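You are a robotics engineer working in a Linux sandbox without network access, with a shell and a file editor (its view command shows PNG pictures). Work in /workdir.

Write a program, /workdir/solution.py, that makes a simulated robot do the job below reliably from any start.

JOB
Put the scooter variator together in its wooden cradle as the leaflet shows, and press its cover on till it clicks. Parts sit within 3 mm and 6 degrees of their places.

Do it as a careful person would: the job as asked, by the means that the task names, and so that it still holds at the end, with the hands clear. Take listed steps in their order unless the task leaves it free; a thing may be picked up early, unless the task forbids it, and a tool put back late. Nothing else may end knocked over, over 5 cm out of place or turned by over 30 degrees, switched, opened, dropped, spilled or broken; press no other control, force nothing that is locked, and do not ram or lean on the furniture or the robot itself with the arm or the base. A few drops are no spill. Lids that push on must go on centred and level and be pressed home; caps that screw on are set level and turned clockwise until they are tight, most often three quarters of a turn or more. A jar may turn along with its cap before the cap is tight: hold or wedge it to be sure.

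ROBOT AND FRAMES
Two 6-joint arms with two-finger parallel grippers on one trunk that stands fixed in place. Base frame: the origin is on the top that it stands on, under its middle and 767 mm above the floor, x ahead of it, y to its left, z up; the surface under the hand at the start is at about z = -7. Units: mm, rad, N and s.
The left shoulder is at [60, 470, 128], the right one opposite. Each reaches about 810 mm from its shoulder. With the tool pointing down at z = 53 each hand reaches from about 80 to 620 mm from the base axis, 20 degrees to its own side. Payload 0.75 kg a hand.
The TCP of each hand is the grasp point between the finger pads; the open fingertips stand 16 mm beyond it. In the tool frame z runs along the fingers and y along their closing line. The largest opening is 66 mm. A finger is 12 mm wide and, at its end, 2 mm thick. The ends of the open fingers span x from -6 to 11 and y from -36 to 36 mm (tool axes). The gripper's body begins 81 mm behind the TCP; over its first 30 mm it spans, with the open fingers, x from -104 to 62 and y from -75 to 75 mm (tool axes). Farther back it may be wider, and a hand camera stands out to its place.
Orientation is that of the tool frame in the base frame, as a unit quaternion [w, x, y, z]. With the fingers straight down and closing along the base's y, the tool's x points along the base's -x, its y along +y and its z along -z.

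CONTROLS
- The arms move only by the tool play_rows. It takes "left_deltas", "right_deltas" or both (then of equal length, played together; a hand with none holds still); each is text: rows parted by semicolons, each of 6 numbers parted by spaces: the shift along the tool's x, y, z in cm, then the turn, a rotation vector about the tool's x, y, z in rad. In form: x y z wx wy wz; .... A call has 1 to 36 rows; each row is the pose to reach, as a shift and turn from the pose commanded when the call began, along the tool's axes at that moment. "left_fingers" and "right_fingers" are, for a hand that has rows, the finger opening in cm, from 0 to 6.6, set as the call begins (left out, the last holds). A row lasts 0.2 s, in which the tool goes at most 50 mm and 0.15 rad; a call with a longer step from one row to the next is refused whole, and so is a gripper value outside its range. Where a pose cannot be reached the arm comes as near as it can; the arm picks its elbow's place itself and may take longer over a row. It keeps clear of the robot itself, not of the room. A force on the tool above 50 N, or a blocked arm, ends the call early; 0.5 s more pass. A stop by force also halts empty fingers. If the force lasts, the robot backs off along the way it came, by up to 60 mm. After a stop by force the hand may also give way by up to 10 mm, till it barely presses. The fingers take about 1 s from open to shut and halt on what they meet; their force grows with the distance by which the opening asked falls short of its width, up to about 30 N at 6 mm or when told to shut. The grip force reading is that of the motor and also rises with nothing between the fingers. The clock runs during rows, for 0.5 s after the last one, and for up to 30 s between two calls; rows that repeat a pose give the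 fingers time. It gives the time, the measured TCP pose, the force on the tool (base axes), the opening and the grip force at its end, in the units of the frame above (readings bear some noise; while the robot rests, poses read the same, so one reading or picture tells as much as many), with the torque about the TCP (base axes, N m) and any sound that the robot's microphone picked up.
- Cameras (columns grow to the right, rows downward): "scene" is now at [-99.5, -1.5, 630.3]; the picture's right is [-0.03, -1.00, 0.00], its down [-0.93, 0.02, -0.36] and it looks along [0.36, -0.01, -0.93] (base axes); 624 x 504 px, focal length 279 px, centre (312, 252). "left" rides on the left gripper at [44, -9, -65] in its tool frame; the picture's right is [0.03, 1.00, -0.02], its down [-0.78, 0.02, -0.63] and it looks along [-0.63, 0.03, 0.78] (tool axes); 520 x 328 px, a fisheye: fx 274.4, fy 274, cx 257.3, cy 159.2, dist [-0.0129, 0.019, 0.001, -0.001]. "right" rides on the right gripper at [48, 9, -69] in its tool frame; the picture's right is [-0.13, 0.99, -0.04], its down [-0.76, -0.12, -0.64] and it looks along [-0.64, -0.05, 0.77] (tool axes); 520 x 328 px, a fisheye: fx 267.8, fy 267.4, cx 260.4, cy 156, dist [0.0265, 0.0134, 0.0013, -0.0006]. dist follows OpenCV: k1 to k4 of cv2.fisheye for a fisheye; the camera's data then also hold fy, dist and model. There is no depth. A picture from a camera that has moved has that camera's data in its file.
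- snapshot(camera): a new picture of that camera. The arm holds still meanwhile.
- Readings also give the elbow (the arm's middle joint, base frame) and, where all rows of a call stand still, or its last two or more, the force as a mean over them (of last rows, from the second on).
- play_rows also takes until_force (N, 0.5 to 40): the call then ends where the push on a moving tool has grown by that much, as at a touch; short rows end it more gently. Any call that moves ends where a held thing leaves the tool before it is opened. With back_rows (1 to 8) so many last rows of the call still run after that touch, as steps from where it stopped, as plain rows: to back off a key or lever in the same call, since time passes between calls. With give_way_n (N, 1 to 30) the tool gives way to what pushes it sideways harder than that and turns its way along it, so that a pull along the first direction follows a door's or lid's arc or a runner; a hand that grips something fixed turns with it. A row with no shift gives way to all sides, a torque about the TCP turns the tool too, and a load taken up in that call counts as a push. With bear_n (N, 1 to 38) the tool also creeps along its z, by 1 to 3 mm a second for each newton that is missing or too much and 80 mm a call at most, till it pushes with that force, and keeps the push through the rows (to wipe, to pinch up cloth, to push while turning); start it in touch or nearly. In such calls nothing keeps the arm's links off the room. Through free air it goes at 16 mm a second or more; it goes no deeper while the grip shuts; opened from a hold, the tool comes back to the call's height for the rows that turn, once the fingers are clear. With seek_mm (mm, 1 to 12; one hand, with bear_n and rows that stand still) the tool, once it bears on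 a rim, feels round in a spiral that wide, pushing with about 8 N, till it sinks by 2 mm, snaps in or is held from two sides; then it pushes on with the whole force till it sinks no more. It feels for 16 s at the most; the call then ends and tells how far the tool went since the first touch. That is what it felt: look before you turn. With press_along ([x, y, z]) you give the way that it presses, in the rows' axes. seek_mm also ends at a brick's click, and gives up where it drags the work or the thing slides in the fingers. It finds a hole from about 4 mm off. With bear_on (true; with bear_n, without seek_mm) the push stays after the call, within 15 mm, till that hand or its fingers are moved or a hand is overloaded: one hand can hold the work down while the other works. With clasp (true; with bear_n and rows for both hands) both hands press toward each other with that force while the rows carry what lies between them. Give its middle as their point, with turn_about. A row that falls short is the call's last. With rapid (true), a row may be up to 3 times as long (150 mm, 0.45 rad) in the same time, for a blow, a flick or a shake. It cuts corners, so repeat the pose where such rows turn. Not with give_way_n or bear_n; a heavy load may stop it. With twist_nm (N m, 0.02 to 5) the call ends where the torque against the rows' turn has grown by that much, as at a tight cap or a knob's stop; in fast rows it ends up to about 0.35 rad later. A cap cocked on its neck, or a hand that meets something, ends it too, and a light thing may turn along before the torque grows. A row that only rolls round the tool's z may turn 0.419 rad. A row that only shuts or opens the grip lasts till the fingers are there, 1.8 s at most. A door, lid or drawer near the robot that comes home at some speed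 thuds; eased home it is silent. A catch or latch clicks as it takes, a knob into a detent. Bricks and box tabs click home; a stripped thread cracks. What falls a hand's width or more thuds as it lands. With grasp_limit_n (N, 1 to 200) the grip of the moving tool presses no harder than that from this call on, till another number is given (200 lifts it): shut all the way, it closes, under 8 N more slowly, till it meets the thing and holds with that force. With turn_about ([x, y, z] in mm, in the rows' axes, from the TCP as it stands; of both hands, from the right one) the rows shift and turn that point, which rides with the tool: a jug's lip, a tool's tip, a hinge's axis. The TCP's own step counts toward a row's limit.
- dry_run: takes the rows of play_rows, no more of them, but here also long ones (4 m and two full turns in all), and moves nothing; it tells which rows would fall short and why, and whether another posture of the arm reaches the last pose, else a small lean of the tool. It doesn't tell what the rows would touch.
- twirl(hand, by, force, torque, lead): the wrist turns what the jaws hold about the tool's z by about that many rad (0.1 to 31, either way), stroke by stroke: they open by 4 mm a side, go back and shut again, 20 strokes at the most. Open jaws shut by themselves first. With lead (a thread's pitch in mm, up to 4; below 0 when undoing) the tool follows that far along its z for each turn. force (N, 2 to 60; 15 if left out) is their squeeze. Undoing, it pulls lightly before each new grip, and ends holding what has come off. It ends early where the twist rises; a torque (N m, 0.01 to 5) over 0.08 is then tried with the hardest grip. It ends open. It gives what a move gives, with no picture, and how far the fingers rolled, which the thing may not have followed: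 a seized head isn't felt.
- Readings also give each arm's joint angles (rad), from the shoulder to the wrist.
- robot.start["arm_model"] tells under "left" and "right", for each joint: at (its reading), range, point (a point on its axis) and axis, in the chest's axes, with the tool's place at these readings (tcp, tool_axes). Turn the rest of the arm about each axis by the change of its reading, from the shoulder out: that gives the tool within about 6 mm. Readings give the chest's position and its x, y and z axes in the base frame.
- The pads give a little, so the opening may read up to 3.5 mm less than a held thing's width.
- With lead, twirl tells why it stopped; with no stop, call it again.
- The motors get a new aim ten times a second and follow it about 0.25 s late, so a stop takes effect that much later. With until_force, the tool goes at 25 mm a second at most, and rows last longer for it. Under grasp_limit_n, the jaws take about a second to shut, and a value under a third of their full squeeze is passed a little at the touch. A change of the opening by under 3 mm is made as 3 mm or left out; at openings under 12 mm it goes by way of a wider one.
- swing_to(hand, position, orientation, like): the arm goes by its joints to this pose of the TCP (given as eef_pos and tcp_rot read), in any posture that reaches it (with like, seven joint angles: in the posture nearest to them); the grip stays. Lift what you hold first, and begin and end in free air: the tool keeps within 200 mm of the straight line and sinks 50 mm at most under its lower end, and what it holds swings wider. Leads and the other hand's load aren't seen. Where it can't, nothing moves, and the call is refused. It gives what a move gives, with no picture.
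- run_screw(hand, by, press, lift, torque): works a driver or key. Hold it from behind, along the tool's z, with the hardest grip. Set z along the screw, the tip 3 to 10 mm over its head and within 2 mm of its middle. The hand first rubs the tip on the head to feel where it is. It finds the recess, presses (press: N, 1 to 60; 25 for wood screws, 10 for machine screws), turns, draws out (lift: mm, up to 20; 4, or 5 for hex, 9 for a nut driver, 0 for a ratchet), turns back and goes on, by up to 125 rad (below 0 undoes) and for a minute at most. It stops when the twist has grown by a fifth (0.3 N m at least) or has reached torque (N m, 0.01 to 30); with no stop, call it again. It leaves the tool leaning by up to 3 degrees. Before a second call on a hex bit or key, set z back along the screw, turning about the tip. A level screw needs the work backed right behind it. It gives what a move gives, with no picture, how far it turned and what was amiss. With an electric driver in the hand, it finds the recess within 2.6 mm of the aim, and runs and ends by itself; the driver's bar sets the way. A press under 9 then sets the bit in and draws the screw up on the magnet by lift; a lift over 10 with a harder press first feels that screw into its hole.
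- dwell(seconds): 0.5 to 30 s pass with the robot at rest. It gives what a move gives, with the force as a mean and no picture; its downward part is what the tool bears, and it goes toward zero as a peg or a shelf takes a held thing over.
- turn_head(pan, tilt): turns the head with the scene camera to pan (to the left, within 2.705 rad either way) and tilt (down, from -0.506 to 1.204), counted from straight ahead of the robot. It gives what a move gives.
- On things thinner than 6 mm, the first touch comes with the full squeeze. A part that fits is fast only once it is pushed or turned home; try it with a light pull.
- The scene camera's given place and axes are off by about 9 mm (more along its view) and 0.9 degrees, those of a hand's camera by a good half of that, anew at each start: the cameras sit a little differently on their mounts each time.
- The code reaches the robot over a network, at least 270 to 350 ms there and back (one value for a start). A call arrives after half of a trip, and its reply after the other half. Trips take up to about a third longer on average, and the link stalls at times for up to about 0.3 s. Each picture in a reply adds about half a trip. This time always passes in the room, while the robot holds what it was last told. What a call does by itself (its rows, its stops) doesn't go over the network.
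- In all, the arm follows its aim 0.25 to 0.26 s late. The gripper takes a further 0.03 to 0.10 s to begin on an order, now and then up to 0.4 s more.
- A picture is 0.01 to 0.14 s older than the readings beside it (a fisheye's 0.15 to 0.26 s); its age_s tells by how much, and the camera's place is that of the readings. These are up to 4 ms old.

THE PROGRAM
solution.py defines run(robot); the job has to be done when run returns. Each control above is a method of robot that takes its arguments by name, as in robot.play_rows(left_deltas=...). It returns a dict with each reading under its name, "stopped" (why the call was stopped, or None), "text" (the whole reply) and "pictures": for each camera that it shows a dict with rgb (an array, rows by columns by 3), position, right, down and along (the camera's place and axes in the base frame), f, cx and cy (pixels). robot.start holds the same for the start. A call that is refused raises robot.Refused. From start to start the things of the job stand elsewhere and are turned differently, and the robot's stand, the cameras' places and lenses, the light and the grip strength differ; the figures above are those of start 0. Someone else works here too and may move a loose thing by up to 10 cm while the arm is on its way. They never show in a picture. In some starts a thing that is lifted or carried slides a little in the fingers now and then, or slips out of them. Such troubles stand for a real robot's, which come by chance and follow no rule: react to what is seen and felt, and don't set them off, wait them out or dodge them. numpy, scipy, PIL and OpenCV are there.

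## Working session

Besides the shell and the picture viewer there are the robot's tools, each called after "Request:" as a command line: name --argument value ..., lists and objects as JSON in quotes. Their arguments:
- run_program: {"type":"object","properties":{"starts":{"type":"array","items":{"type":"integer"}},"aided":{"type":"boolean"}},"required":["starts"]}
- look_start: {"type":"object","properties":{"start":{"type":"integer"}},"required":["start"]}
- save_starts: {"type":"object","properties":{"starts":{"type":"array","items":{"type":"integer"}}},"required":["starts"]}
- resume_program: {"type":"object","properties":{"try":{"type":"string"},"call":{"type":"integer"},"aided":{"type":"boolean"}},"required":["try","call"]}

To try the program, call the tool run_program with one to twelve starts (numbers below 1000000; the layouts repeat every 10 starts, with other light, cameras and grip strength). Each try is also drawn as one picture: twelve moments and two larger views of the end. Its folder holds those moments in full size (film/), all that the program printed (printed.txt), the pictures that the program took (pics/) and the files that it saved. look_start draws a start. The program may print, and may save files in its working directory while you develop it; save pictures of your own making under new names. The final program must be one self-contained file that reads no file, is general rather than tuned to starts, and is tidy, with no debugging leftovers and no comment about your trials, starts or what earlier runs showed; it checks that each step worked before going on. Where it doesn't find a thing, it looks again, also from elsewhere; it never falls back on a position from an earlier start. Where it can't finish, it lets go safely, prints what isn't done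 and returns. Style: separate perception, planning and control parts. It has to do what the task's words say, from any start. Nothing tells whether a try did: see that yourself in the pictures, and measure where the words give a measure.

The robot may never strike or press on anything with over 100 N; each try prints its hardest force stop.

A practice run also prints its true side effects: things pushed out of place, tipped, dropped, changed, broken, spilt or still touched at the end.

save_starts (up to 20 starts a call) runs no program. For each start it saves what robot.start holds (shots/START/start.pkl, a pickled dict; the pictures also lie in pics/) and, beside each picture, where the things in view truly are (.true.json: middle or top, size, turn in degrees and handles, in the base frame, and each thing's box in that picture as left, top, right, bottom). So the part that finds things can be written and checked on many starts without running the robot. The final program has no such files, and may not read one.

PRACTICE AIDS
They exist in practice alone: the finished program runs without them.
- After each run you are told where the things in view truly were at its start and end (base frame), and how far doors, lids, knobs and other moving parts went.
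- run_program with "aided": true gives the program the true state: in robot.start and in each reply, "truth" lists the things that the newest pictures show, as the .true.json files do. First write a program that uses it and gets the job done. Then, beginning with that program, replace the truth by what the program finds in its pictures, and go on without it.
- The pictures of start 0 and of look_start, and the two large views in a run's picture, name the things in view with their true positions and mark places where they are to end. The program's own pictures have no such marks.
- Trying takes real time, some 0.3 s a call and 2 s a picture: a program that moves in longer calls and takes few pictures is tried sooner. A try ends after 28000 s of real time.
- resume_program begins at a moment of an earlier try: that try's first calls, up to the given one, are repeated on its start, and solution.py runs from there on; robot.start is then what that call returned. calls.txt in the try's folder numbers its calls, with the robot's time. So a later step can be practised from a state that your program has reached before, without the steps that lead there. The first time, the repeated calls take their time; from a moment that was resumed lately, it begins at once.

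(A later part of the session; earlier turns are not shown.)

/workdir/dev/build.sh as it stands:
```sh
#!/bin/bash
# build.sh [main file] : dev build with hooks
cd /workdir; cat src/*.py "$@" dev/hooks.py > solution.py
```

```bash
cd /workdir && cat src/50_plan.py src/55_transfer.py src/60_arm.py; cat dev/hooks.py
```

```text
# ======================================================================================
# Planning
# ======================================================================================

WIDE = 66.0                             # the largest finger opening
HOVER = 32.0                            # the height from which parts are picked up and put in
fingers_at = cache(Fingers)
OPEN_HAND = fingers_at(WIDE)
SIGHT_LINE = unit(np.array([-0.52, 0.0, 0.85]))     # from a hand camera, past the fingertips


def hand_pose(tips, yaw, pitch=0.0, roll=0.0):
    """The tool pose with its fingertips at a point; a positive pitch turns the camera downward."""
    return shift(*tips) @ turn(Z, yaw) @ turn(Y, np.pi + pitch) @ turn(X, roll) @ shift(*-Fingers.tips)


def parking_pose(rig):
    return hand_pose(rig.chain.shoulder + (230, 0, 45), 0)


def tips_of(pose):
    return apply(pose, Fingers.tips)


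def clearance(bench, pose, fingers, ignore=()):
    """The gap between the hand and anything else, less an allowance that grows toward the wrist."""
    allowance = 0.04 * (Fingers.tips[2] - fingers.surface[:, 2])
    return (bench.distance(apply(pose, fingers.surface), ignore) - allowance).min()


def straight(start, goal, step):
    """Poses that take the fingertips along a line, ending with goal."""
    spin, way = untwist(inverse(start) @ goal)[3:], tips_of(goal) - tips_of(start)
    count = int(max(length(way) / step, length(spin) / min(0.12, step / 100))) + 1
    return [pose_of(start[:3, :3], tips_of(start) + way * k / count) @ turn(spin, k / count)
            @ shift(*-Fingers.tips) for k in range(1, count + 1)]


def crossing(rig, start, goal):
    """Like straight, but the hand turns the way that its joints allow."""
    first, last, way = rig.joints_for(start), rig.joints_for(goal), tips_of(goal) - tips_of(start)
    shares = np.linspace(0, 1, 9)
    spin = max(length(untwist(inverse(a) @ b)[3:]) for a, b in
               itertools.pairwise(rig.tool_pose(first + (last - first) * share) for share in shares))
    shares = np.linspace(0, 1, int(max(length(way) / 30, spin * 8 / 0.135)) + 2)[1:]
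    return [pose_of(rig.tool_pose(first + (last - first) * share)[:3, :3], tips_of(start) + way * share)
            @ shift(*-Fingers.tips) for share in shares]


def playable(rig, poses):
    joints = np.array([rig.joints_for(pose) for pose in poses])
    rooms = [rig.chain.room(angles) for angles in joints]
    return min(rooms) >= min(0, rooms[0]) and np.abs(np.diff(joints, axis=0)).max(initial=0) < 0.6


def plan_route(rig, bench, start, goal, opening, load=None):
    """The lowest safe way up, across and down to goal; load is a held thing, in the tool frame.

    Where the hand has no room to turn on that way, it does so high over its own side of the board.
    """
    fingers, shoulder, top = Fingers(opening), rig.chain.shoulder, max(tips_of(start)[2], tips_of(goal)[2])

    def gap(pose):
        carried = [bench.distance(apply(pose, load.to_base(load.shape.edges[::3, :3]))).min()] if load else []
        return min([clearance(bench, pose, fingers), *carried])

    def in_the_open(pose):
        spot = bench.board.to_base((-15, 150 * np.sign(shoulder[1]), 120))
        swing = turn(Z, heading(spot - shoulder) - heading(tips_of(pose) - shoulder))
        return shift(*spot) @ swing @ shift(*-tips_of(pose)) @ pose

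    best, widest = None, min(1.0, gap(start) - 2)
    ways = [([], more) for more in (-np.inf, -60, -30, 0, 15, 30, 50, 80, 120)]
    for detour, more in ways + [([in_the_open(start), in_the_open(goal)], more) for more in (0, 40, 80)]:
        up, over = (shift(z=max(0, top + more - tips_of(pose)[2])) @ pose for pose in (start, goal))
        across = [pose for pair in itertools.pairwise([up, *detour, over]) for pose in crossing(rig, *pair)]
        route = [*straight(start, up, 20)[:-1], up, *across[:-1], over, *straight(over, goal, 20)]
        if playable(rig, [start, *route]) and (narrowest := min(map(gap, [up, *across]))) > widest + len(detour):
            best, widest = route, narrowest
        if widest > 9:
            break
    return best


def viewpoint(rig, target, distance, yaw, pitch, roll=0.0):
    """The tool pose from which the camera sees target between the open fingers."""
    rotation = hand_pose((0, 0, 0), yaw, pitch, roll)[:3, :3]
    return pose_of(rotation, target - rotation @ (rig.mount[:3, 3] * (1, 0, 1) + SIGHT_LINE * distance))


def usable(rig, bench, pose, gap=12):
    """Whether the open hand may look from a pose; off the board it keeps above whatever else may lie there."""
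    points = apply(pose, OPEN_HAND.surface)
    high = (points[:, 2] - bench.table > np.minimum(0.55 * bench.off_board(points), 65)).all()
    return high and rig.room(pose) > 0.12 and clearance(bench, pose, OPEN_HAND) > gap


def plan_survey(rig, bench, variant=0):
    """Viewpoints that show this hand's side of the bench from many directions."""
    side = np.sign(rig.chain.shoulder[1])
    spots = [(40, 330), (-60, 300), (-170, 240), (-50, 180), (50, 200), (60, 70), (-30, 60), (-160, 110),
             (-140, -20), (-50, 130), (-150, 190), (0, 260), (-110, 280), (70, 320)]
    poses = []
    for index, (x, y) in enumerate(spots):
        target = apply(bench.board.pose, (x, y if side > 0 else -0.8 * y, 0))
        phase = index / (len(spots) - 1)
        wish = np.array([(phase - 0.5) * 4.2 * side * (-1) ** variant, (0.45, 0.0, 0.25)[(index + variant) % 3],
                         (-0.3, 0.3)[index % 2], 215])
        options = wish + grid(np.arange(-1.5, 1.6, 0.25), (0, -0.2, 0.2), (0, -wish[2]), (0, 30))
        for yaw, pitch, roll, distance in options[np.argsort(np.abs(options - wish) @ (1, 2, 2, 0.01))]:
            pose = viewpoint(rig, target, distance, heading(target - rig.chain.shoulder) + yaw, pitch, roll)
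            if usable(rig, bench, pose, 35) and apply(pose, OPEN_HAND.surface)[:, 2].min() > bench.table + 95:
                poses.append(pose)
                break
    return poses


def plan_looks(rig, bench, start, target, nearest, count=3):
    """Viewpoints that show a point from different sides, with little travel between them."""
    options = []
    for distance, yaw, pitch, roll in grid(nearest + np.array([0, 30, 70]), np.arange(12) * 30 * DEG,
                                           (-0.3, 0.0, 0.3, 0.6), (-0.4, 0.0, 0.4)):
        pose = viewpoint(rig, target, distance, yaw, pitch, roll)
        sight = unit(apply(pose, rig.mount[:3, 3]) - target)
        if rig.room(pose) > 0.12 and sight[2] > 0.6:
            options.append((pose, sight, rig.joints_for(pose), distance / 150 + abs(sight[2] - 0.83)))
    poses, sights, joints = [], [], rig.joints_for(start)
    subjects = [part for part in bench.parts if part.distance(target) < 5]
    while options and len(poses) < count:
        options.sort(key=lambda option: min([0.8, *(angle_between(option[1], s) for s in sights)])
                     - option[3] - 0.08 * length(option[2] - joints))
        while options:
            pose, sight, reached, _ = options.pop()
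            line = target + np.outer(range(25, 120, 5), sight)
            if usable(rig, bench, pose) and bench.distance(line, subjects).min() > 5:
                poses, sights, joints = [*poses, pose], [*sights, sight], reached
                break
    return poses


@dataclass
class Transfer:
    """A way to move a part: the hand, its pose and opening for the grasp, and the part's pose at the end."""
    rig: Rig
    part: Thing
    grasp: np.ndarray
    width: float
    opening: float
    goal: np.ndarray = None
    leeway: float = 3.5         # how much narrower than width the grip may turn out


def grasps(part, grips=None):
    """Tool poses that pinch a part between opposite sides, with the width between them."""
    for (axis, width, depth), side, pitch in itertools.product(grips or part.shape.grips, (1, -1), range(-40, 49, 8)):
        across = side * part.pose[:3, :3] @ axis
        if abs(across[2]) < 0.5:
            down = unit(across * across[2] - Z)
            rotation = pose_of(np.c_[np.cross(across, down), across, down]) @ turn(Y, pitch * DEG)
            if part.shape is ROLLER:
                tips = part.position + depth * rotation[:3, 2]
            else:
                tips = part.to_base(part.shape.pinch * Z) + (4 * length(rotation[:2, 2]) - depth) * Z
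            yield shift(*tips) @ rotation @ shift(*-Fingers.tips), width * part.scale


def strain(rig, pose, lean=52 * DEG):
    """How awkward a working pose is: tilted, or near the end of the arm's range."""
    if -pose[2, 2] < np.cos(lean) or abs(pose[2, 1]) > 0.5:
        return np.inf
    room = min(rig.room(pose), rig.room(shift(z=1.5 * HOVER) @ pose))
    return 4 * (1 + pose[2, 2]) + 3 * max(0, 0.6 - room) if room > 0.1 else np.inf


class Planner:
    """Chooses how to move one part. The first rig is preferred, and grasps that have failed are avoided."""

    def __init__(self, part, rigs, bench, failed=()):
        self.part, self.rigs, self.bench, self.failed = part, rigs, bench, failed

    def cramp(self, pose, opening):
        """How little room the hand has at a pose."""
        gap = clearance(self.bench, pose, fingers_at(opening), [self.part])
        return 0.3 * max(0, 3 - gap) if gap > 0.6 else np.inf

    def mistrust(self, rig, grasp):
        misses = [untwist(inverse(move.grasp) @ grasp) for move in self.failed if move.rig is rig]
        count = sum(length(miss[:3]) < 15 and length(miss[3:]) < 20 * DEG for miss in misses)
        return count / 2 if count < 2 else np.inf

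    def holds(self, part, pinches):
        """The ways to take hold of a part, each with its cost, the easiest first."""
        found = []
        for grasp, width in pinches:
            costs = [strain(rig, grasp) + 0.3 * rank + self.mistrust(rig, grasp) for rank, rig in enumerate(self.rigs)]
            if min(costs) < np.inf:
                more, opening = min((self.cramp(grasp, width + spare) + 2 / spare, width + spare) for spare in (4, 9))
                found += [(cost + more, Transfer(rig, part, grasp, width, opening))
                          for cost, rig in zip(costs, self.rigs) if cost + more < np.inf]
        return sorted(found, key=lambda hold: hold[0])

    def transfer(self, holds, goals, lean=52 * DEG):
        """The easiest way from one of the holds to one of the goal poses, or None; lean limits the tilt there."""
        best, least = None, np.inf
        for cost, move in holds:
            hold = inverse(move.part.pose) @ move.grasp
            for goal in goals if cost < least else ():
                total = cost + 1.5 * strain(move.rig, goal @ hold, lean)
                if total < least and (total := total + self.cramp(goal @ hold, move.width + 3)) < least:
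                    best, least = replace(move, goal=goal), total
        return best

    def holding(self):
        """A move that only takes hold of the part."""
        return self.transfer(self.holds(self.part, grasps(self.part)), [self.part.pose])

    def fitting(self, part):
        """A move into a free seat. Rollers are let go just above it, as the fingers don't fit the channel."""
        shape = part.shape
        goals = [shift(z=3 * (shape is ROLLER)) @ seat @ twin
                 for seat in self.bench.free_seats(shape) for twin in shape.twins]
        choices = [shape.grips[:1], [ROLLER.shallow_grip]] if shape is ROLLER else [shape.grips]
        moves = (self.transfer(self.holds(part, grasps(part, grips)), goals, 26 * DEG) for grips in choices)
        return next(filter(None, moves), None)

    def turning(self, part):
        """A move to a free spot: one that rights the part if possible, else one that prepares for that."""
        spots, holds = self.bench.free_spots(part), self.holds(part, grasps(part))
        if move := self.righting(part, spots):
            return move
        goals = self.rests(part, spots[:2], part.shape.rests)
        goals = np.random.default_rng(len(self.failed)).permutation(goals)[:300]
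        for move in itertools.islice(filter(None, (self.transfer(holds, [goal]) for goal in goals)), 12):
            if self.fitting(part.at(move.goal)) or self.righting(part.at(move.goal), spots):
                return move
        return self.transfer(holds, goals)

    def righting(self, part, spots):
        """A move that turns a part toward its proper face; it may fall the last few degrees."""
        merit = part.shape.uprightness
        rests = [rest for rest in part.shape.rests if merit(rest) > merit(part.pose) + 0.1]
        holds = self.holds(part, grasps(part))
        moves = (self.transfer(holds, self.rests(part, spots, rests, short * DEG)) for short in (4, 10, 16))
        return next(filter(None, moves), None)

    def snatching(self, part):
        """A move to a free spot by the deepest pinch from above, for a part that lies too awkwardly for its grips."""
        goals = [shift(*spot - part.foot) @ part.pose for spot in self.bench.free_spots(part)]
        for yaws, height in itertools.product((range(0, 360, 90), range(0, 360, 30)), np.arange(-2, 8, 0.5)):
            poses = [hand_pose(part.position + height * Z, heading(part.pose[:3, 1]) + yaw * DEG) for yaw in yaws]
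            holds = self.holds(part, [(pose, np.ptp(part.points @ pose[:3, 1])) for pose in poses])
            if move := self.transfer(holds, goals):
                return replace(move, leeway=move.width - 8)
        return None

    @staticmethod
    def rests(part, spots, rests, short=0.0):
        """Poses on the spots, each that angle short of the turn from the part's present face to a rest."""
        poses = [rest @ twin for rest in rests[::2] for twin in part.shape.twins]
        return [shift(*spot + part.scale * pose[:3, 3])
                @ turn(np.cross(pose[:3, :3] @ part.pose[2, :3], Z), short) @ pose_of(pose[:3, :3])
                for spot in spots for pose in poses]


# ======================================================================================
# Control: the arms
# ======================================================================================

class Arm:
    """Moves one hand through true tool poses.

    Friction makes each joint trail its aim by a nearly fixed angle, so the aims lead the wanted
    angles by that much; the leads are learnt from where the joints come to rest.
    """

    def __init__(self, robot, hand):
        self.robot, self.hand, self.rig = robot, hand, Rig(robot.start, hand)
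        self.chain = self.rig.chain
        self.sag, self.slack = np.array([0, 12, 6, 0, 0, 0]) / 1000, np.array([2.5, 12, 8, 2, 2.5, 2]) / 1000
        self.load, self.heard_click = None, False
        self.read(robot.start)
        self.aim = self.joints

    @property
    def pose(self):
        return self.rig.tool_pose(self.joints)

    @property
    def axes(self):
        """Outward, to the left and up, as seen from the arm."""
        return turn(Z, -self.joints[0])[:3, :3]

    @property
    def upward_force(self):
        return self.reply[f"{self.hand}_wrist_force"][2]

    def listen(self, reply):
        self.heard_click |= any(word in str(reply.get("heard")) for word in ("snap", "click"))
        return reply

    def read(self, reply):
        """Takes in a reply; the joint angles are sharpened with the finer readings of the tool."""
        self.reply, self.opening = self.listen(reply), reply[f"{self.hand}_gripper_width"]
        joints = np.array(reply[f"{self.hand}_joint angles"])[self.chain.used] * self.chain.signs
        rotation = Rotation.from_quat(np.roll(reply[f"{self.hand}_tcp_rot"], -1)).as_matrix()
        to_tool, noise = inverse(self.chain.forward(joints)), np.repeat([0.1, 0.0007], 3)
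        miss = untwist(to_tool @ pose_of(rotation, reply[f"{self.hand}_eef_pos"])) / noise
        nudges = np.eye(6) * 0.0005
        slopes = np.array([untwist(to_tool @ self.chain.forward(joints + nudge)) for nudge in nudges]) / noise
        self.joints = joints + nudges @ np.linalg.solve(slopes @ slopes.T + np.eye(6), slopes @ miss)

    def anchor(self):
        """Commands the present pose outright, so that later rows count from a known pose."""
        self.aim, pose = self.joints, self.chain.forward(self.joints)
        orientation = np.roll(Rotation.from_matrix(pose[:3, :3]).as_quat(), 1)
        self.read(self.robot.swing_to(hand=self.hand, position=pose[:3, 3].tolist(), orientation=orientation.tolist(),
                                      like=[float(angle) for angle in self.reply[f"{self.hand}_joint angles"]]))

    def play(self, aims, opening=None):
        """Plays joint aims as rows; steps that are too long for one row are divided."""
        rows = []
        for before, after in itertools.pairwise([self.aim, *aims]):
            step = untwist(inverse(self.chain.forward(before)) @ self.chain.forward(after))
            rows += list(np.linspace(before, after, int(max(length(step[:3]) / 48, length(step[3:]) / 0.146)) + 2)[1:])
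        options = {} if opening is None else {f"{self.hand}_fingers": float(np.clip(opening, 0, WIDE)) / 10}
        for batch in np.array_split(rows, (len(rows) + 35) // 36):
            to_tool = inverse(self.chain.forward(self.aim))
            steps = [untwist(to_tool @ self.chain.forward(aim)) / (10, 10, 10, 1, 1, 1) for aim in batch]
            options[f"{self.hand}_deltas"] = "; ".join(" ".join(f"{v:.6f}" for v in step) for step in steps)
            self.read(self.robot.play_rows(**options))
            self.aim = batch[-1]
            if self.reply["stopped"] or "out of reach" in self.reply["text"]:
                reason = self.reply["stopped"] or "a pose was out of reach"
                self.anchor()
                if "left the tool" in reason:
                    self.load = None
                raise Setback(f"the {self.hand} arm stopped: {reason}")

    def follow(self, poses, opening=None):
        """Goes through poses in free air, a row each."""
        reached, ways, aims = self.joints, np.zeros(6), []
        for pose in poses:
            step = self.rig.joints_for(pose) - reached
            moving = np.abs(step) > 0.001
            reached, ways = reached + step * moving, np.where(moving, np.sign(step), ways)
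            aims.append(reached - self.sag + ways * self.slack)
        self.play(aims + aims[-1:], opening)
        miss = np.clip(self.joints - aims[-1] - self.sag + ways * self.slack, -0.012, 0.012) * np.abs(ways)
        self.sag += miss * (0.1, 0.5, 0.4, 0.1, 0.1, 0.1)
        self.slack = np.maximum(self.slack - 0.1 * miss * ways, 0)

    def rise(self, height, step=7):
        self.follow(straight(self.pose, shift(z=height) @ self.pose, step))

    def nudge(self, move):
        """Shifts the command; unlike a change of its orientation, that hardly shakes the hand."""
        self.play([self.chain.solve(shift(*move) @ self.chain.forward(self.aim))])

    def creep(self, point, goal, step=2.5):
        """Lowers a point of the tool frame to goal in small steps, steering it along the plumb line.

        Ends early where the hand is held up with a few newtons; returns the height left.
        """
        axes = self.axes
        miss, free_forces = axes @ (apply(self.pose, point) - goal), [8.0]
        side, level = np.sign(self.aim[0] - self.joints[0]), miss[2]
        for _ in range(int(level / step) + 12):
            if miss[2] < 0.5:
                break
            stride = min(step, max(level, 0))
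            level -= stride
            sideways = -0.6 * miss[1] * (abs(miss[1]) > 0.25)
            if sideways * side < 0:
                side, sideways = -side, sideways - side
            sink = np.clip(0.6 * (miss[2] - level) + 0.4 * stride, 1.1, 1.3 * step)
            self.nudge(axes.T @ np.clip((-0.35 * miss[0], sideways, -sink), -10, 10))
            before, miss = miss[2], axes @ (apply(self.pose, point) - goal)
            LOG('      creep',miss,'sink %.1f'%sink,self.reply[self.hand+'_wrist_force'])
            if before - miss[2] > 0.6 * sink:
                free_forces.append(self.upward_force)
            elif self.upward_force > max(2.0, np.median(free_forces)) + 4.5:
                break
        return miss[2]

    def sidle(self, point, goal):
        """Turns at the waist alone, which keeps the height, till a point of the tool frame is abreast of goal."""
        for _ in range(4):
            left = (goal - apply(self.pose, point)) @ self.axes[1]
            LOG('      sidle',self.axes@(apply(self.pose, point)-goal),self.reply[self.hand+'_wrist_force'])
            if abs(left) < 0.6:
                break
            self.nudge(np.sign(left) * max(abs(left), 1.1) * self.axes[1])

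    def draw(self, unladen):
        """Pulls lightly upward till nothing holds the load back; unladen is the force read on a free rise."""
        self.rise(9, 3)
        for _ in range(40):
            LOG('  burden',unladen,self.upward_force,tips_of(self.pose),self.opening)
            if self.upward_force > unladen - 3.5:
                self.rise(6, 3)
                if self.upward_force > unladen - 3.5:
                    return True
            self.read(self.robot.dwell(seconds=10))
        return False

    def press(self, most=40.0):
        """Pushes straight down, harder and harder, till just after a click is heard."""
        for _ in range(30):
            if length(self.reply[f"{self.hand}_wrist_force"]) > most:
                break
            last = self.heard_click
            self.nudge(-2.5 * Z)
            LOG('      press',tips_of(self.pose),self.reply[self.hand+'_wrist_force'])
            if last:
                break
        for _ in range(30):
            if self.upward_force < 8:
                break
            self.nudge(min(6.0, self.upward_force / 4) * Z)

    def set_fingers(self, opening):
        self.play([self.aim], opening)

    def look(self):
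        picture = self.listen(self.robot.snapshot(camera=self.hand))["pictures"][self.hand]
        return View(picture, self.rig, self.joints, self.opening)



# ---------------------------------------------------------------- dev hooks
import pickle as _pk, time as _tm, traceback as _tb, os as _os, sys as _sys
np.set_printoptions(precision=2,suppress=True,linewidth=190)
cv2.setNumThreads(1)
_LOG=[None];_R=[None]
def LOG(*a):
    if _LOG[0] is None: _LOG[0]=open('log.txt','a',buffering=1)
    r=_R[0];print('[%d %.0f]'%(r.n,r.t) if r else '',*a,file=_LOG[0])
class _Rec:
    def __init__(s,robot):
        s._r=robot;s.start=robot.start;s.Refused=robot.Refused;s.n=0;s.t=0;s.truth=robot.start.get('truth')
        s.f=open('log.pkl','wb') if type(robot).__name__!='Replay' else None;s.put(('start',{},robot.start));_R[0]=s
    def put(s,x):
        if s.f: _pk.dump(x,s.f);s.f.flush()
    def __getattr__(s,name):
        def call(**k):
            try: r=getattr(s._r,name)(**k)
            except s.Refused as e: s.put((name,k,str(e)));s.n+=1;LOG('REFUSED',name,e);raise
            s.n+=1;s.t=r.get('time_s',s.t);s.put((name,k,r))
            if r.get('truth'): s.truth=r['truth']
            odd=[l for l in r['text'].split('\n') if l and not l.startswith(('time_s','left_','right_','chest','head pan','left joints','right joints','stops so far'))]
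            if name!='snapshot' and (r.get('stopped') or odd): LOG('!!',name,r.get('stopped'),odd)
            return r
        return call
K6=np.repeat([1,1/DEG],3)
_SH={s.name:s for s in (PULLEY,ROLLER,PLATE,SLIDE,COVER)}
def SHOW(tag,view,*things):
    _os.makedirs('show',exist_ok=True);t=things[0];u=view.project(t.position);half=max(55,(t.shape.girth+10)*275/length(view.eye-t.position));s=200/half
    M=np.array([[s,0,200-s*u[0]],[0,s,200-s*u[1]]]);im=cv2.warpAffine(view.rgb[...,::-1].copy(),M,(400,400),flags=cv2.INTER_CUBIC)
    for th,col in zip(things[:2],((0,0,255),(0,255,0))):
        for p in visible_edges(th,view,[o for o in things if o is not th])[1][::2 if th.shape is SLIDE else 1]:
            q=M@[p[0],p[1],1];cv2.circle(im,(int(q[0]*16),int(q[1]*16)),14,col,-1,cv2.LINE_AA,4)
    cv2.putText(im,'%d %s'%(_R[0].n,tag),(3,15),0,.5,(0,255,255),1);cv2.imwrite('show/%04d_%s.jpg'%(_R[0].n,tag),im)
def REL(pulley,part):
    p=inverse(pulley.pose)@part.pose;a=heading(p[:3,3])
    return 'r %.2f a %.1f z %.2f yaw %.1f tilt %.1f'%(length(p[:2,3])/pulley.scale,a/DEG,p[2,3]/pulley.scale,(heading(p[:,1])/DEG-90),np.arcsin(p[2,1] if part.shape is ROLLER else length(p[:2,2]))/DEG)
def TRUTH(name):
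    T=_R[0].truth or [];P=[t for t in T if 'pulley' in t['name']]
    if P: _R[0].pulley=P[0]
    P=vars(_R[0]).get('pulley');out='truth'
    for t in T if P else ():
        d=np.subtract(t.get('centre',(0,0,0)),P['centre'])
        if name in t['name'] and length(d[:2])<50: out+=' (r%.1f a%.0f z%.0f y%.0f t%s)'%(length(d[:2]),wrap(heading(d)/DEG-P['yaw']-30,360),d[2]-9.5,wrap(t['yaw']-P['yaw']-30,360),t.get('tilt'))
    return out+(' pyaw %s'%P['yaw'] if P else '')
def DESCRIBE(m):
    if m is None: return None
    f=lambda p:'yaw %.0f pitch %.0f room %.2f'%(heading(p[:,1])/DEG-90,np.arcsin(p[2,0])/DEG,m.rig.room(p))
    return '%s %s -> %s w %.1f/%.1f'%(m.rig.hand,f(m.grasp),f(m.goal@inverse(m.part.pose)@m.grasp),m.width,m.opening)
def _enc(x):
    if isinstance(x,Thing): return ('T',getattr(x.shape,'name','board' if x.shape is BOARD else None),x.shape.bulk,x.pose,x.scale,x.match)
    return [_enc(y) for y in x] if isinstance(x,list) else x
def _dec(x):
    if isinstance(x,tuple) and x[0]=='T': return Thing(dict(_SH,board=BOARD).get(x[1]) or Shape(*x[2]),*x[3:])
    return [_dec(y) for y in x] if isinstance(x,list) else x
def CHECKPOINT(job):
    r=_R[0];_os.makedirs('ck',exist_ok=True)
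    d=dict(start={k:(v if k!='pictures' else {h:dict(p,rgb=p['rgb'][:2,:2]) for h,p in v.items()}) for k,v in r.start.items()},hand=job.arm.hand,counts=(job.surveys,job.setbacks),bench={k:_enc(v) for k,v in vars(job.bench).items()},
        arms={h:({k:_enc(v) for k,v in vars(a).items() if k not in('robot','rig','chain')},{k:vars(a.rig)[k] for k in('errors','mount','base')}) for h,a in job.arms.items()})
    _pk.dump(d,open('ck/%d.pkl'%r.n,'wb'));LOG('CHECKPOINT')
def RESUME(robot):
    d=globals().get('_STATE')
    if not d: return Job(robot)
    import base64;d=_pk.loads(base64.b64decode(d));robot.start=d['start'];robot.n=globals()['_N'];job=Job(robot)
    job.bench=Bench.__new__(Bench);vars(job.bench).update({k:_dec(v) for k,v in d['bench'].items()});job.arm=job.arms[d['hand']];job.surveys,job.setbacks=d.get('counts',(1,0));vars(job.bench).setdefault('stands',[]);vars(job.bench).setdefault('phantoms',[])
    for h,(a,g) in d['arms'].items(): vars(job.arms[h]).update({k:_dec(v) for k,v in a.items()});vars(job.arms[h].rig).update(g)
    return job
_run=run
def run(robot):
    t=_tm.process_time()
    try: _run(_Rec(robot))
    except Exception:
        LOG(_tb.format_exc());print('EXC',_tb.format_exc()[-300:])
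    LOG('end; cpu',round(_tm.process_time()-t))
```

```bash
cd /workdir && dev/build.sh && python -m py_compile solution.py && cat dev/sum.sh dev/drop.py dev/resume.sh dev/x7.py && du -sh runs && df -h . | tail -1
```

```text
#!/bin/bash
# sum.sh RUNPREFIX : notable events per try
cd /workdir; for d in runs/$1*; do echo "== $d $(grep prepared $d/log.txt|cut -d' ' -f3-) $(tail -1 $d/log.txt)"; python3 - $d/log.txt <<'P'
import sys,re
last=None;seen={};prev=''
for l in open(sys.argv[1]):
    l=l.rstrip();k=None
    if re.search('SETB|REFU|Trace|Error|looked round|stray|slipped|!!',l): k=l
    if 'snap' in l: k=l[:12]+' snap after '+prev.split(']')[-2][-22:]
    m=re.search(r'down left (\S+)',l)
    if m and float(m[1])>1: k=l
    m=re.search(r'held \[([^]]*)\] \[([^]]*)\] (\S+)',l)
    if m and (max(abs(float(x)) for x in m[1].split())>0.8 or max(abs(float(x)) for x in m[2].split())>3 or float(m[3])<.45): k=l
    if 'seen' in l and 'False' in l: k=l
    if 'burden' in l: k=l
    if k:
        key=re.sub(r'[-\d. ]+','',k);seen[key]=seen.get(key,0)+1
        if seen[key]<4: print(k[:150])
    prev=l
P
done

_play=Arm.play;_DROP={}
def _dplay(self,aims,opening=None):
    rng=_DROP.setdefault('rng',None) or np.random.default_rng(int(abs(sum(self.robot.start['pictures']['left']['position']))*100));_DROP['rng']=rng
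    s=self.load and self.load.shape
    if s and len(aims)>3 and _DROP.get(s,0)<(2 if s.count>1 else 1) and rng.random()<{ROLLER:.012,SLIDE:.025,PLATE:.05,COVER:.05}[s]*len(aims):
        _DROP[s]=_DROP.get(s,0)+1;k=rng.integers(2,len(aims));_play(self,aims[:k])
        LOG('!! injected drop',s.name,apply(self.pose,self.load.position));self.load=None
        _play(self,aims[k:k+1],self.opening+6);self.set_fingers(0)
        raise Setback('injected')
    _play(self,aims,opening)
Arm.play=_dplay
#!/bin/bash
# resume.sh RUN CALL [x.py]: dev build that starts from a checkpoint
cd /workdir; r=$1; n=$2; shift 2; dev/build.sh "$@"; echo "_N=$n;_STATE='$(base64 -w0 runs/$r/ck/$n.pkl)'" >> solution.py

def _asm(self):
    n=len(self.bench.fitted);s=self.setbacks;shape=next(s for s in ORDER if self.bench.free_seats(s))
    if not any(self.bench.on_pulley(p) for p in self.bench.loose): self.review(shape)
    self.persist(self.advance, shape, lambda: len(self.bench.fitted)>n or self.setbacks>s+4)
Job.assemble=_asm
6.0G	runs
/dev/vda        252G  7.6G   74G  10% /
```

Request:
run_program --starts '[91,92,93,94,95,96,97,98,99,100]' --aided true

```text
start 91: the program ran to its end; ended at 925 s after 536 calls; force stops 0; side effects: none; picture: runs/037_start91/film.png
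truly, at the start (base frame, mm): yellow roller middle [209.0, 223.0, 19.0], turned -156.0 degrees; yellow roller middle [194.0, 185.0, 19.0], turned -173.0 degrees; yellow roller middle [220.0, 129.0, 19.0], turned -7.0 degrees; yellow roller middle [245.0, 239.0, 19.0], turned 10.0 degrees; yellow roller middle [155.0, 271.0, 19.0], turned 171.0 degrees; yellow roller middle [277.0, 136.0, 19.0], turned 173.0 degrees; ramp plate middle [238.0, -76.0, 25.0], turned -49.0 degrees; slide piece middle [145.0, -17.0, 6.0], turned 128.0 degrees; slide piece middle [158.0, 144.0, 17.0], turned -56.0 degrees; slide piece middle [272.0, 185.0, 17.0], turned 29.0 degrees; variator cover middle [332.0, -135.0, 24.0], turned 160.0 degrees; variator pulley middle [270.0, 32.0, 31.0], turned -83.0 degrees; blue parts board middle [270.0, 32.0, 11.0], turned -83.0 degrees; variator leaflet middle [490.0, 48.0, 136.0], turned -83.0 degrees; rag middle [294.0, -404.0, 17.0], its own corners [[288.0, -393.0, 9.0], [322.0, -415.0, 0.0], [451.0, -370.0, 0.0], [222.0, -331.0, 5.0]], 45% lying open
truly, at the end (base frame, mm): ramp plate middle [271.0, 32.0, 47.0], turned -84.0 degrees; slide piece middle [292.0, 3.0, 44.0], turned -54.0 degrees; slide piece middle [285.0, 66.0, 44.0], turned 66.0 degrees; slide piece middle [233.0, 29.0, 44.0], turned -174.0 degrees; variator cover middle [271.0, 33.0, 50.0], turned 164.0 degrees; rag middle [294.0, -404.0, 17.0], its own corners [[288.0, -393.0, 9.0], [322.0, -415.0, 0.0], [451.0, -370.0, 0.0], [222.0, -331.0, 5.0]], 45% lying open
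The variator is together, and its cover has clicked.

start 92: the program ran to its end; ended at 900 s after 499 calls; force stops 0; side effects: none; picture: runs/037_start92/film.png
truly, at the start (base frame, mm): yellow roller middle [183.0, 130.0, 11.0], turned -169.0 degrees; yellow roller middle [160.0, 15.0, 11.0], turned -84.0 degrees; yellow roller middle [311.0, -87.0, 11.0], turned 121.0 degrees; yellow roller middle [204.0, 224.0, 11.0], turned -8.0 degrees; yellow roller middle [208.0, 172.0, 11.0], turned 177.0 degrees; yellow roller middle [263.0, 127.0, 11.0], turned 109.0 degrees; ramp plate middle [224.0, -83.0, 17.0], turned -139.0 degrees; slide piece middle [177.0, 177.0, 9.0], turned -178.0 degrees; slide piece middle [147.0, 229.0, 9.0], turned -51.0 degrees; slide piece middle [115.0, 174.0, -2.0], turned 29.0 degrees; variator cover middle [300.0, -172.0, 16.0], turned 74.0 degrees; variator leaflet middle [473.0, 36.0, 128.0], turned -84.0 degrees; variator pulley middle [253.0, 22.0, 23.0], turned -84.0 degrees; blue parts board middle [253.0, 22.0, 3.0], turned -84.0 degrees; rag middle [274.0, -414.0, 9.0], its own corners [[267.0, -403.0, 0.0], [301.0, -426.0, -9.0], [431.0, -382.0, -8.0], [202.0, -341.0, -4.0]], 45% lying open; drive plate middle [694.0, -252.0, 7.0], turned -86.0 degrees
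truly, at the end (base frame, mm): ramp plate middle [253.0, 22.0, 39.0], turned 36.0 degrees; slide piece middle [275.0, -8.0, 36.0], turned -54.0 degrees; slide piece middle [215.0, 18.0, 36.0], turned -174.0 degrees; slide piece middle [268.0, 57.0, 37.0], turned 65.0 degrees; variator cover middle [253.0, 22.0, 43.0], turned 33.0 degrees; rag middle [274.0, -414.0, 9.0], its own corners [[267.0, -403.0, 0.0], [301.0, -426.0, -9.0], [431.0, -382.0, -8.0], [202.0, -341.0, -4.0]], 45% lying open
The variator is together, and its cover has clicked.

start 93: the program ran to its end; ended at 1068 s after 609 calls; force stops 0; side effects: none; picture: runs/037_start93/film.png
truly, at the start (base frame, mm): yellow roller middle [188.0, 245.0, 19.0], turned -160.0 degrees; yellow roller middle [197.0, 193.0, 19.0], turned 176.0 degrees; yellow roller middle [238.0, 145.0, 19.0], turned -2.0 degrees; yellow roller middle [272.0, 247.0, 19.0], turned -180.0 degrees; yellow roller middle [275.0, 197.0, 19.0], turned 0.0 degrees; yellow roller middle [298.0, 148.0, 19.0], turned -163.0 degrees; ramp plate middle [242.0, -90.0, 26.0], turned 9.0 degrees; slide piece middle [135.0, 293.0, 4.0], turned -4.0 degrees; slide piece middle [194.0, 316.0, 5.0], turned -167.0 degrees; slide piece middle [401.0, 330.0, 4.0], turned -91.0 degrees; variator cover middle [365.0, -163.0, 25.0], turned 93.0 degrees; variator leaflet middle [507.0, 33.0, 132.0], turned -86.0 degrees; variator pulley middle [287.0, 28.0, 32.0], turned -86.0 degrees; blue parts board middle [287.0, 28.0, 11.0], turned -86.0 degrees; rag middle [288.0, -408.0, 16.0], its own corners [[283.0, -397.0, 7.0], [316.0, -421.0, -2.0], [447.0, -383.0, -1.0], [220.0, -332.0, 3.0]], 45% lying open
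truly, at the end (base frame, mm): ramp plate middle [287.0, 27.0, 48.0], turned -87.0 degrees; slide piece middle [308.0, -5.0, 46.0], turned -57.0 degrees; slide piece middle [304.0, 62.0, 45.0], turned 63.0 degrees; slide piece middle [248.0, 25.0, 46.0], turned -176.0 degrees; variator cover middle [287.0, 27.0, 52.0], turned 37.0 degrees; rag middle [288.0, -408.0, 16.0], its own corners [[283.0, -397.0, 7.0], [316.0, -421.0, -2.0], [447.0, -383.0, -1.0], [220.0, -332.0, 3.0]], 45% lying open
The variator is together, and its cover has clicked.

start 94: the program ran to its end; ended at 905 s after 535 calls; force stops 0; side effects: none; picture: runs/037_start94/film.png
truly, at the start (base frame, mm): yellow roller middle [227.0, 199.0, 12.0], turned 96.0 degrees; yellow roller middle [190.0, 187.0, 12.0], turned -168.0 degrees; yellow roller middle [174.0, 144.0, 12.0], turned -174.0 degrees; yellow roller middle [223.0, 237.0, 12.0], turned 7.0 degrees; yellow roller middle [323.0, 178.0, 12.0], turned -124.0 degrees; yellow roller middle [232.0, 150.0, 12.0], turned -171.0 degrees; ramp plate middle [208.0, -80.0, 19.0], turned 60.0 degrees; slide piece middle [30.0, 203.0, -1.0], turned -47.0 degrees; slide piece middle [164.0, 241.0, 11.0], turned 97.0 degrees; slide piece middle [130.0, 182.0, 11.0], turned 174.0 degrees; variator cover middle [325.0, -142.0, 18.0], turned -65.0 degrees; variator pulley middle [245.0, 34.0, 25.0], turned -84.0 degrees; blue parts board middle [245.0, 34.0, 4.0], turned -84.0 degrees; variator leaflet middle [477.0, 38.0, 122.0], turned -84.0 degrees
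truly, at the end (base frame, mm): ramp plate middle [245.0, 37.0, 41.0], turned 155.0 degrees; slide piece middle [261.0, 72.0, 38.0], turned 65.0 degrees; slide piece middle [207.0, 33.0, 38.0], turned -175.0 degrees; slide piece middle [267.0, 6.0, 38.0], turned -54.0 degrees; variator cover middle [245.0, 37.0, 44.0], turned 105.0 degrees; rag middle [265.0, -401.0, 10.0], its own corners [[259.0, -391.0, 1.0], [292.0, -414.0, -8.0], [422.0, -370.0, -7.0], [193.0, -328.0, -3.0]], 45% lying open; drive plate middle [607.0, -275.0, 9.0], turned -50.0 degrees
The variator is together, and its cover has clicked.

start 95: the program ran to its end; ended at 937 s after 509 calls; force stops 0; side effects: none; picture: runs/037_start95/film.png
truly, at the start (base frame, mm): yellow roller middle [203.0, 114.0, 14.0], turned 73.0 degrees; yellow roller middle [230.0, 217.0, 14.0], turned 1.0 degrees; yellow roller middle [231.0, 168.0, 14.0], turned 1.0 degrees; yellow roller middle [290.0, 169.0, 14.0], turned -89.0 degrees; yellow roller middle [229.0, 266.0, 14.0], turned -1.0 degrees; yellow roller middle [202.0, 44.0, 14.0], turned -103.0 degrees; ramp plate middle [249.0, -98.0, 21.0], turned 78.0 degrees; slide piece middle [289.0, 218.0, 12.0], turned 109.0 degrees; slide piece middle [378.0, 256.0, 12.0], turned 131.0 degrees; slide piece middle [288.0, 259.0, 12.0], turned -99.0 degrees; variator cover middle [355.0, -159.0, 20.0], turned -80.0 degrees; variator pulley middle [292.0, 52.0, 27.0], turned -89.0 degrees; blue parts board middle [292.0, 52.0, 6.0], turned -89.0 degrees; variator leaflet middle [527.0, 49.0, 116.0], turned -87.0 degrees; rag middle [275.0, -384.0, 12.0], its own corners [[270.0, -373.0, 3.0], [302.0, -399.0, -6.0], [435.0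, -366.0, -5.0], [210.0, -305.0, -1.0]], 45% lying open
truly, at the end (base frame, mm): ramp plate middle [291.0, 52.0, 43.0], turned 152.0 degrees; variator cover middle [291.0, 53.0, 46.0], turned 41.0 degrees; rag middle [275.0, -384.0, 12.0], its own corners [[270.0, -373.0, 3.0], [302.0, -399.0, -6.0], [435.0, -366.0, -5.0], [210.0, -305.0, -1.0]], 45% lying open
The variator is together, and its cover has clicked.

start 96: the program ran to its end; ended at 812 s after 485 calls; force stops 0; side effects: none; picture: runs/037_start96/film.png
truly, at the start (base frame, mm): yellow roller middle [167.0, 275.0, 16.0], turned -140.0 degrees; yellow roller middle [234.0, 255.0, 16.0], turned -8.0 degrees; yellow roller middle [219.0, 207.0, 16.0], turned -85.0 degrees; yellow roller middle [269.0, 296.0, 16.0], turned 175.0 degrees; yellow roller middle [293.0, 255.0, 16.0], turned -169.0 degrees; yellow roller middle [235.0, 341.0, 16.0], turned -68.0 degrees; ramp plate middle [263.0, -31.0, 23.0], turned -21.0 degrees; slide piece middle [277.0, 213.0, 14.0], turned 173.0 degrees; slide piece middle [211.0, 304.0, 14.0], turned 173.0 degrees; slide piece middle [370.0, 8.0, 14.0], turned -23.0 degrees; variator cover middle [365.0, -69.0, 22.0], turned 85.0 degrees; rag middle [297.0, -339.0, 14.0], its own corners [[291.0, -329.0, 5.0], [325.0, -352.0, -4.0], [455.0, -311.0, -3.0], [227.0, -264.0, 1.0]], 45% lying open; variator pulley middle [287.0, 97.0, 29.0], turned -85.0 degrees; variator leaflet middle [512.0, 96.0, 125.0], turned -85.0 degrees; blue parts board middle [287.0, 97.0, 8.0], turned -85.0 degrees; drive plate middle [669.0, -198.0, 14.0], turned -77.0 degrees
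truly, at the end (base frame, mm): ramp plate middle [287.0, 97.0, 44.0], turned -85.0 degrees; variator cover middle [287.0, 97.0, 48.0], turned 44.0 degrees; rag middle [297.0, -339.0, 14.0], its own corners [[291.0, -329.0, 5.0], [325.0, -352.0, -4.0], [455.0, -311.0, -3.0], [227.0, -264.0, 1.0]], 45% lying open; variator pulley middle [287.0, 97.0, 29.0], turned -85.0 degrees; blue parts board middle [287.0, 97.0, 8.0], turned -85.0 degrees; variator leaflet middle [512.0, 96.0, 125.0], turned -85.0 degrees
The variator is together, and its cover has clicked.

start 97: the program ran to its end; ended at 2018 s after 1097 calls; force stops 0; side effects: none; picture: runs/037_start97/film.png
truly, at the start (base frame, mm): yellow roller middle [203.0, 176.0, 13.0], turned 96.0 degrees; yellow roller middle [347.0, 271.0, 13.0], turned 113.0 degrees; yellow roller middle [209.0, 127.0, 13.0], turned -175.0 degrees; yellow roller middle [158.0, 254.0, 13.0], turned 146.0 degrees; yellow roller middle [261.0, 183.0, 13.0], turned 98.0 degrees; yellow roller middle [267.0, 134.0, 13.0], turned 4.0 degrees; ramp plate middle [252.0, -115.0, 20.0], turned -98.0 degrees; slide piece middle [363.0, 322.0, 0.0], turned -46.0 degrees; slide piece middle [233.0, 239.0, 12.0], turned 162.0 degrees; slide piece middle [197.0, 223.0, 12.0], turned -173.0 degrees; variator cover middle [355.0, -181.0, 19.0], turned -77.0 degrees; variator pulley middle [281.0, 19.0, 26.0], turned -83.0 degrees; variator leaflet middle [508.0, 39.0, 125.0], turned -82.0 degrees; blue parts board middle [281.0, 19.0, 6.0], turned -83.0 degrees; rag middle [306.0, -417.0, 11.0], its own corners [[300.0, -406.0, 3.0], [334.0, -428.0, -6.0], [463.0, -383.0, -6.0], [233.0, -344.0, -1.0]],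 45% lying open; cylinder head middle [691.0, 205.0, 44.0], turned -112.0 degrees
truly, at the end (base frame, mm): ramp plate middle [282.0, 26.0, 42.0], turned 157.0 degrees; slide piece middle [244.0, 22.0, 39.0], turned -173.0 degrees; slide piece middle [297.0, 61.0, 40.0], turned 67.0 degrees; slide piece middle [304.0, -4.0, 39.0], turned -53.0 degrees; variator cover middle [282.0, 27.0, 46.0], turned -70.0 degrees; rag middle [306.0, -417.0, 11.0], its own corners [[300.0, -406.0, 3.0], [334.0, -428.0, -6.0], [463.0, -383.0, -6.0], [233.0, -344.0, -1.0]], 45% lying open
The variator is together, and its cover has clicked.

start 98: the program ran to its end; ended at 954 s after 505 calls; force stops 0; side effects: none; picture: runs/037_start98/film.png
truly, at the start (base frame, mm): yellow roller middle [149.0, 246.0, 14.0], turned -137.0 degrees; yellow roller middle [184.0, 202.0, 14.0], turned -83.0 degrees; yellow roller middle [189.0, 155.0, 14.0], turned -173.0 degrees; yellow roller middle [212.0, 267.0, 14.0], turned 172.0 degrees; yellow roller middle [221.0, 204.0, 14.0], turned 175.0 degrees; yellow roller middle [247.0, 161.0, 14.0], turned 11.0 degrees; ramp plate middle [225.0, -71.0, 21.0], turned -99.0 degrees; slide piece middle [178.0, 271.0, 12.0], turned 179.0 degrees; slide piece middle [256.0, 334.0, 1.0], turned -105.0 degrees; slide piece middle [349.0, 41.0, 12.0], turned 105.0 degrees; variator cover middle [342.0, -157.0, 20.0], turned 9.0 degrees; rag middle [283.0, -389.0, 12.0], its own corners [[277.0, -379.0, 3.0], [311.0, -401.0, -6.0], [440.0, -356.0, -5.0], [211.0, -316.0, -1.0]], 45% lying open; drive plate middle [647.0, -282.0, 12.0], turned -69.0 degrees; variator pulley middle [260.0, 46.0, 27.0], turned -83.0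 degrees; variator leaflet middle [487.0, 53.0, 117.0], turned -84.0 degrees; blue parts board middle [260.0, 46.0, 6.0], turned -83.0 degrees
truly, at the end (base frame, mm): ramp plate middle [259.0, 47.0, 42.0], turned -83.0 degrees; variator cover middle [259.0, 48.0, 46.0], turned -74.0 degrees; rag middle [283.0, -389.0, 12.0], its own corners [[277.0, -379.0, 3.0], [311.0, -401.0, -6.0], [440.0, -356.0, -5.0], [211.0, -316.0, -1.0]], 45% lying open
The variator is together, and its cover has clicked.

start 99: the program ran to its end; ended at 882 s after 509 calls; force stops 0; side effects: none; picture: runs/037_start99/film.png
truly, at the start (base frame, mm): yellow roller middle [175.0, 219.0, 14.0], turned -176.0 degrees; yellow roller middle [181.0, 170.0, 14.0], turned 5.0 degrees; yellow roller middle [322.0, -110.0, 14.0], turned -131.0 degrees; yellow roller middle [234.0, 226.0, 14.0], turned -173.0 degrees; yellow roller middle [239.0, 177.0, 14.0], turned 4.0 degrees; yellow roller middle [225.0, 118.0, 14.0], turned 77.0 degrees; ramp plate middle [234.0, -107.0, 21.0], turned -65.0 degrees; slide piece middle [290.0, 105.0, 13.0], turned -36.0 degrees; slide piece middle [117.0, 65.0, 1.0], turned -98.0 degrees; slide piece middle [186.0, 128.0, 13.0], turned -79.0 degrees; variator cover middle [323.0, -201.0, 20.0], turned 7.0 degrees; variator leaflet middle [479.0, 62.0, 131.0], turned -83.0 degrees; variator pulley middle [259.0, 12.0, 27.0], turned -83.0 degrees; blue parts board middle [259.0, 12.0, 6.0], turned -83.0 degrees; rag middle [284.0, -423.0, 12.0], its own corners [[278.0, -413.0, 3.0], [312.0, -435.0, -6.0], [441.0, -390.0, -5.0], [212.0, -351.0, -1.0]], 45% lying open
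truly, at the end (base frame, mm): ramp plate middle [260.0, 13.0, 43.0], turned 38.0 degrees; slide piece middle [274.0, 48.0, 40.0], turned 68.0 degrees; slide piece middle [283.0, -18.0, 40.0], turned -52.0 degrees; slide piece middle [222.0, 7.0, 40.0], turned -172.0 degrees; variator cover middle [260.0, 12.0, 47.0], turned 149.0 degrees; rag middle [284.0, -423.0, 12.0], its own corners [[278.0, -413.0, 3.0], [312.0, -435.0, -6.0], [441.0, -390.0, -5.0], [212.0, -351.0, -1.0]], 45% lying open; drive plate middle [673.0, -316.0, 11.0], turned -54.0 degrees
The variator is together, and its cover has clicked.

start 100: the program ran to its end; ended at 1168 s after 653 calls; force stops 0; side effects: none; picture: runs/037_start100/film.png
truly, at the start (base frame, mm): yellow roller middle [248.0, 234.0, 13.0], turned 179.0 degrees; yellow roller middle [248.0, 169.0, 13.0], turned 179.0 degrees; yellow roller middle [247.0, 139.0, 13.0], turned 179.0 degrees; yellow roller middle [288.0, 228.0, 13.0], turned 176.0 degrees; yellow roller middle [377.0, 274.0, 13.0], turned 153.0 degrees; yellow roller middle [304.0, 138.0, 13.0], turned -1.0 degrees; ramp plate middle [251.0, -104.0, 20.0], turned 58.0 degrees; slide piece middle [176.0, 65.0, -1.0], turned 14.0 degrees; slide piece middle [329.0, 175.0, 11.0], turned -12.0 degrees; slide piece middle [176.0, 83.0, 0.0], turned 90.0 degrees; variator cover middle [334.0, -180.0, 19.0], turned -83.0 degrees; variator pulley middle [302.0, 24.0, 25.0], turned -91.0 degrees; blue parts board middle [302.0, 24.0, 5.0], turned -91.0 degrees; variator leaflet middle [523.0, 10.0, 131.0], turned -91.0 degrees
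truly, at the end (base frame, mm): ramp plate middle [303.0, 23.0, 41.0], turned 149.0 degrees; variator cover middle [303.0, 23.0, 45.0], turned 24.0 degrees; rag middle [268.0, -411.0, 11.0], its own corners [[264.0, -400.0, 3.0], [294.0, -427.0, -7.0], [428.0, -399.0, -6.0], [206.0, -329.0, -1.0]], 45% lying open
The variator is together, and its cover has clicked.
```

```bash
cd /workdir; dev/sum.sh 037
```

```text
== runs/037_start100 prepared 11 scale 1.003 [653 1167] end; cpu 90
[328 578]   held [-0.93 -0.01  3.66] [0.42 1.45 0.28] 0.62 pulley [-0.76 -0.36] -0.21 0.79
[358 634] SETBACK the slide piece is no longer where it was
[372 678]   looked round; missing 0
[578 1042]     seen r 0.26 a 68.5 z -1.57 yaw -0.0 tilt 2.9 0.73/591 False
[638 1135] ! snap after  [-2.5, 3.8, 20.3
== runs/037_start91 prepared 11 scale 0.995 [536 925] end; cpu 64
[522 899] !! snap after  [-2.2, -5.1, 23.0
== runs/037_start92 prepared 11 scale 1.008 [499 900] end; cpu 95
[368 680]   held [ 0.31  0.03 -0.04] [0.01 3.74 0.53] 0.72 pulley [0.39 0.25] -0.04 0.78
[487 875] !! snap after  [0.2, -0.1, 13.4
== runs/037_start93 prepared 11 scale 1.049 [609 1068] end; cpu 95
[396 698]   held [-6.56 -0.2   0.32] [ -0.4  -31.95   0.04] 0.52 pulley [-0.06 -0.7 ] -0.09 0.70
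[408 714]   down left 2.0 r 37.15 a 120.6 z 5.35 yaw -240.2 tilt 0.3
[417 731]     stray
[417 731]     seen r 31.82 a 119.8 z 9.14 yaw -241.9 tilt 0.4 0.71/392 False
[596 1039] ! snap after  [-1.4, -3.4, 5.2
== runs/037_start94 prepared 11 scale 1.022 [535 905] end; cpu 79
[79 167]   held [-1.8   0.09  2.98] [0.05 0.01 0.87] 0.84 pulley [ 0.51 -0.34] -0.01 0.87
[247 427]   burden -4.4 -5.8 [224.37 199.12  26.77] 13.1
[522 881] !! snap after  [-1.7, -4.1, 16.6
== runs/037_start95 prepared 11 scale 1.030 [509 937] end; cpu 59
[246 426]   burden -5.3 -15.5 [286.46 168.62  19.17] 13.2
[247 437]   burden -5.3 -16.4 [286.32 168.88  19.37] 13.2
[248 448]   burden -5.3 -15.8 [286.26 169.08  19.47] 13.2
[376 714]   held [ 0.88 -0.02  0.13] [ 0.27  3.47 -0.48] 0.51 pulley [-0.05 -0.17] 0.16 0.86
[497 912] !! snap after  [-0.2, -2.2, 7.8
== runs/037_start96 prepared 11 scale 1.018 [485 812] end; cpu 62
[244 428]   burden -5.2 -5.1 [214.61 207.23  28.56] 13.1
[400 680]   held [-0.6   0.07  2.23] [-0.85  2.17 -0.88] 0.73 pulley [0.05 0.41] 0.25 0.82
[436 733]   held [-1.9  -0.26  3.99] [ 0.41  0.45 -0.26] 0.84 pulley [-0.69 -0.73] -0.00 0.45
[472 784] !! snap after  [-0.1, -0.6, 7.1
== runs/037_start97 prepared 11 scale 1.014 [1097 2018] end; cpu 162
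[134 248] SETBACK the roller is no longer where it was
[148 279]   looked round; missing 0
[226 392]   burden -4.8 -15.9 [259.16 183.65  20.54] 13.2
[227 403]   burden -4.8 -14.1 [258.99 183.97  20.58] 13.2
[228 414]   burden -4.8 -15.3 [258.92 184.04  20.56] 13.2
[284 624]   held [0.83 0.02 0.47] [-0.06  0.    0.18] 0.90 pulley [-0.34  1.89] -0.05 0.84
[417 846]   down left 1.6 r 38.15 a -120.0 z 4.87 yaw -120.6 tilt 1.1
[426 860]     stray
[426 860]     seen r 35.57 a 123.2 z 10.74 yaw -242.8 tilt 24.3 0.69/328 False
[426 860]     stray
[426 860]     seen r 23.81 a -114.6 z 7.95 yaw -160.4 tilt 88.9 0.59/305 False
[467 940]     stray
[467 940]     seen r 23.94 a -113.4 z 7.50 yaw -160.1 tilt 89.5 0.72/385 False
[541 1076]   held [-0.5  -0.1   1.65] [0.66 1.66 0.97] 0.73 pulley [0.15 0.29] -0.29 0.86
[730 1402]   down left 2.6 r 35.92 a -0.9 z 5.97 yaw -0.6 tilt 1.2
[792 1517]   down left 2.4 r 36.96 a 120.7 z 5.75 yaw -239.8 tilt 0.7
[917 1745]   held [0.03 0.01 0.3 ] [0.66 3.01 0.6 ] 0.74 pulley [-0.02 -0.2 ] -0.08 0.87
[1083 1992]  snap after  [-5.6, -11.2, 23.5
== runs/037_start98 prepared 11 scale 1.012 [505 954] end; cpu 61
[80 175]   held [-1.25 -0.04  1.84] [-0.19  0.01 -0.19] 0.86 pulley [ 0.27 -0.26] 0.22 0.85
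[247 425]   burden -5.3 -13.1 [187.03 204.73  21.6 ] 13.1
[248 436]   burden -5.3 -13.0 [186.91 205.1   21.69] 13.1
[249 446]   burden -5.3 -12.3 [186.83 205.24  21.67] 13.1
[337 665]   held [ 0.64  0.04 -0.11] [-0.28  4.91  0.5 ] 0.54 pulley [-0.24 -0.13] -0.05 0.85
[493 930] !! snap after  [-0.4, -0.6, 5.9
== runs/037_start99 prepared 11 scale 1.029 [509 882] end; cpu 62
[497 859] !! snap after  [1.2, 2.3, 8.6
```

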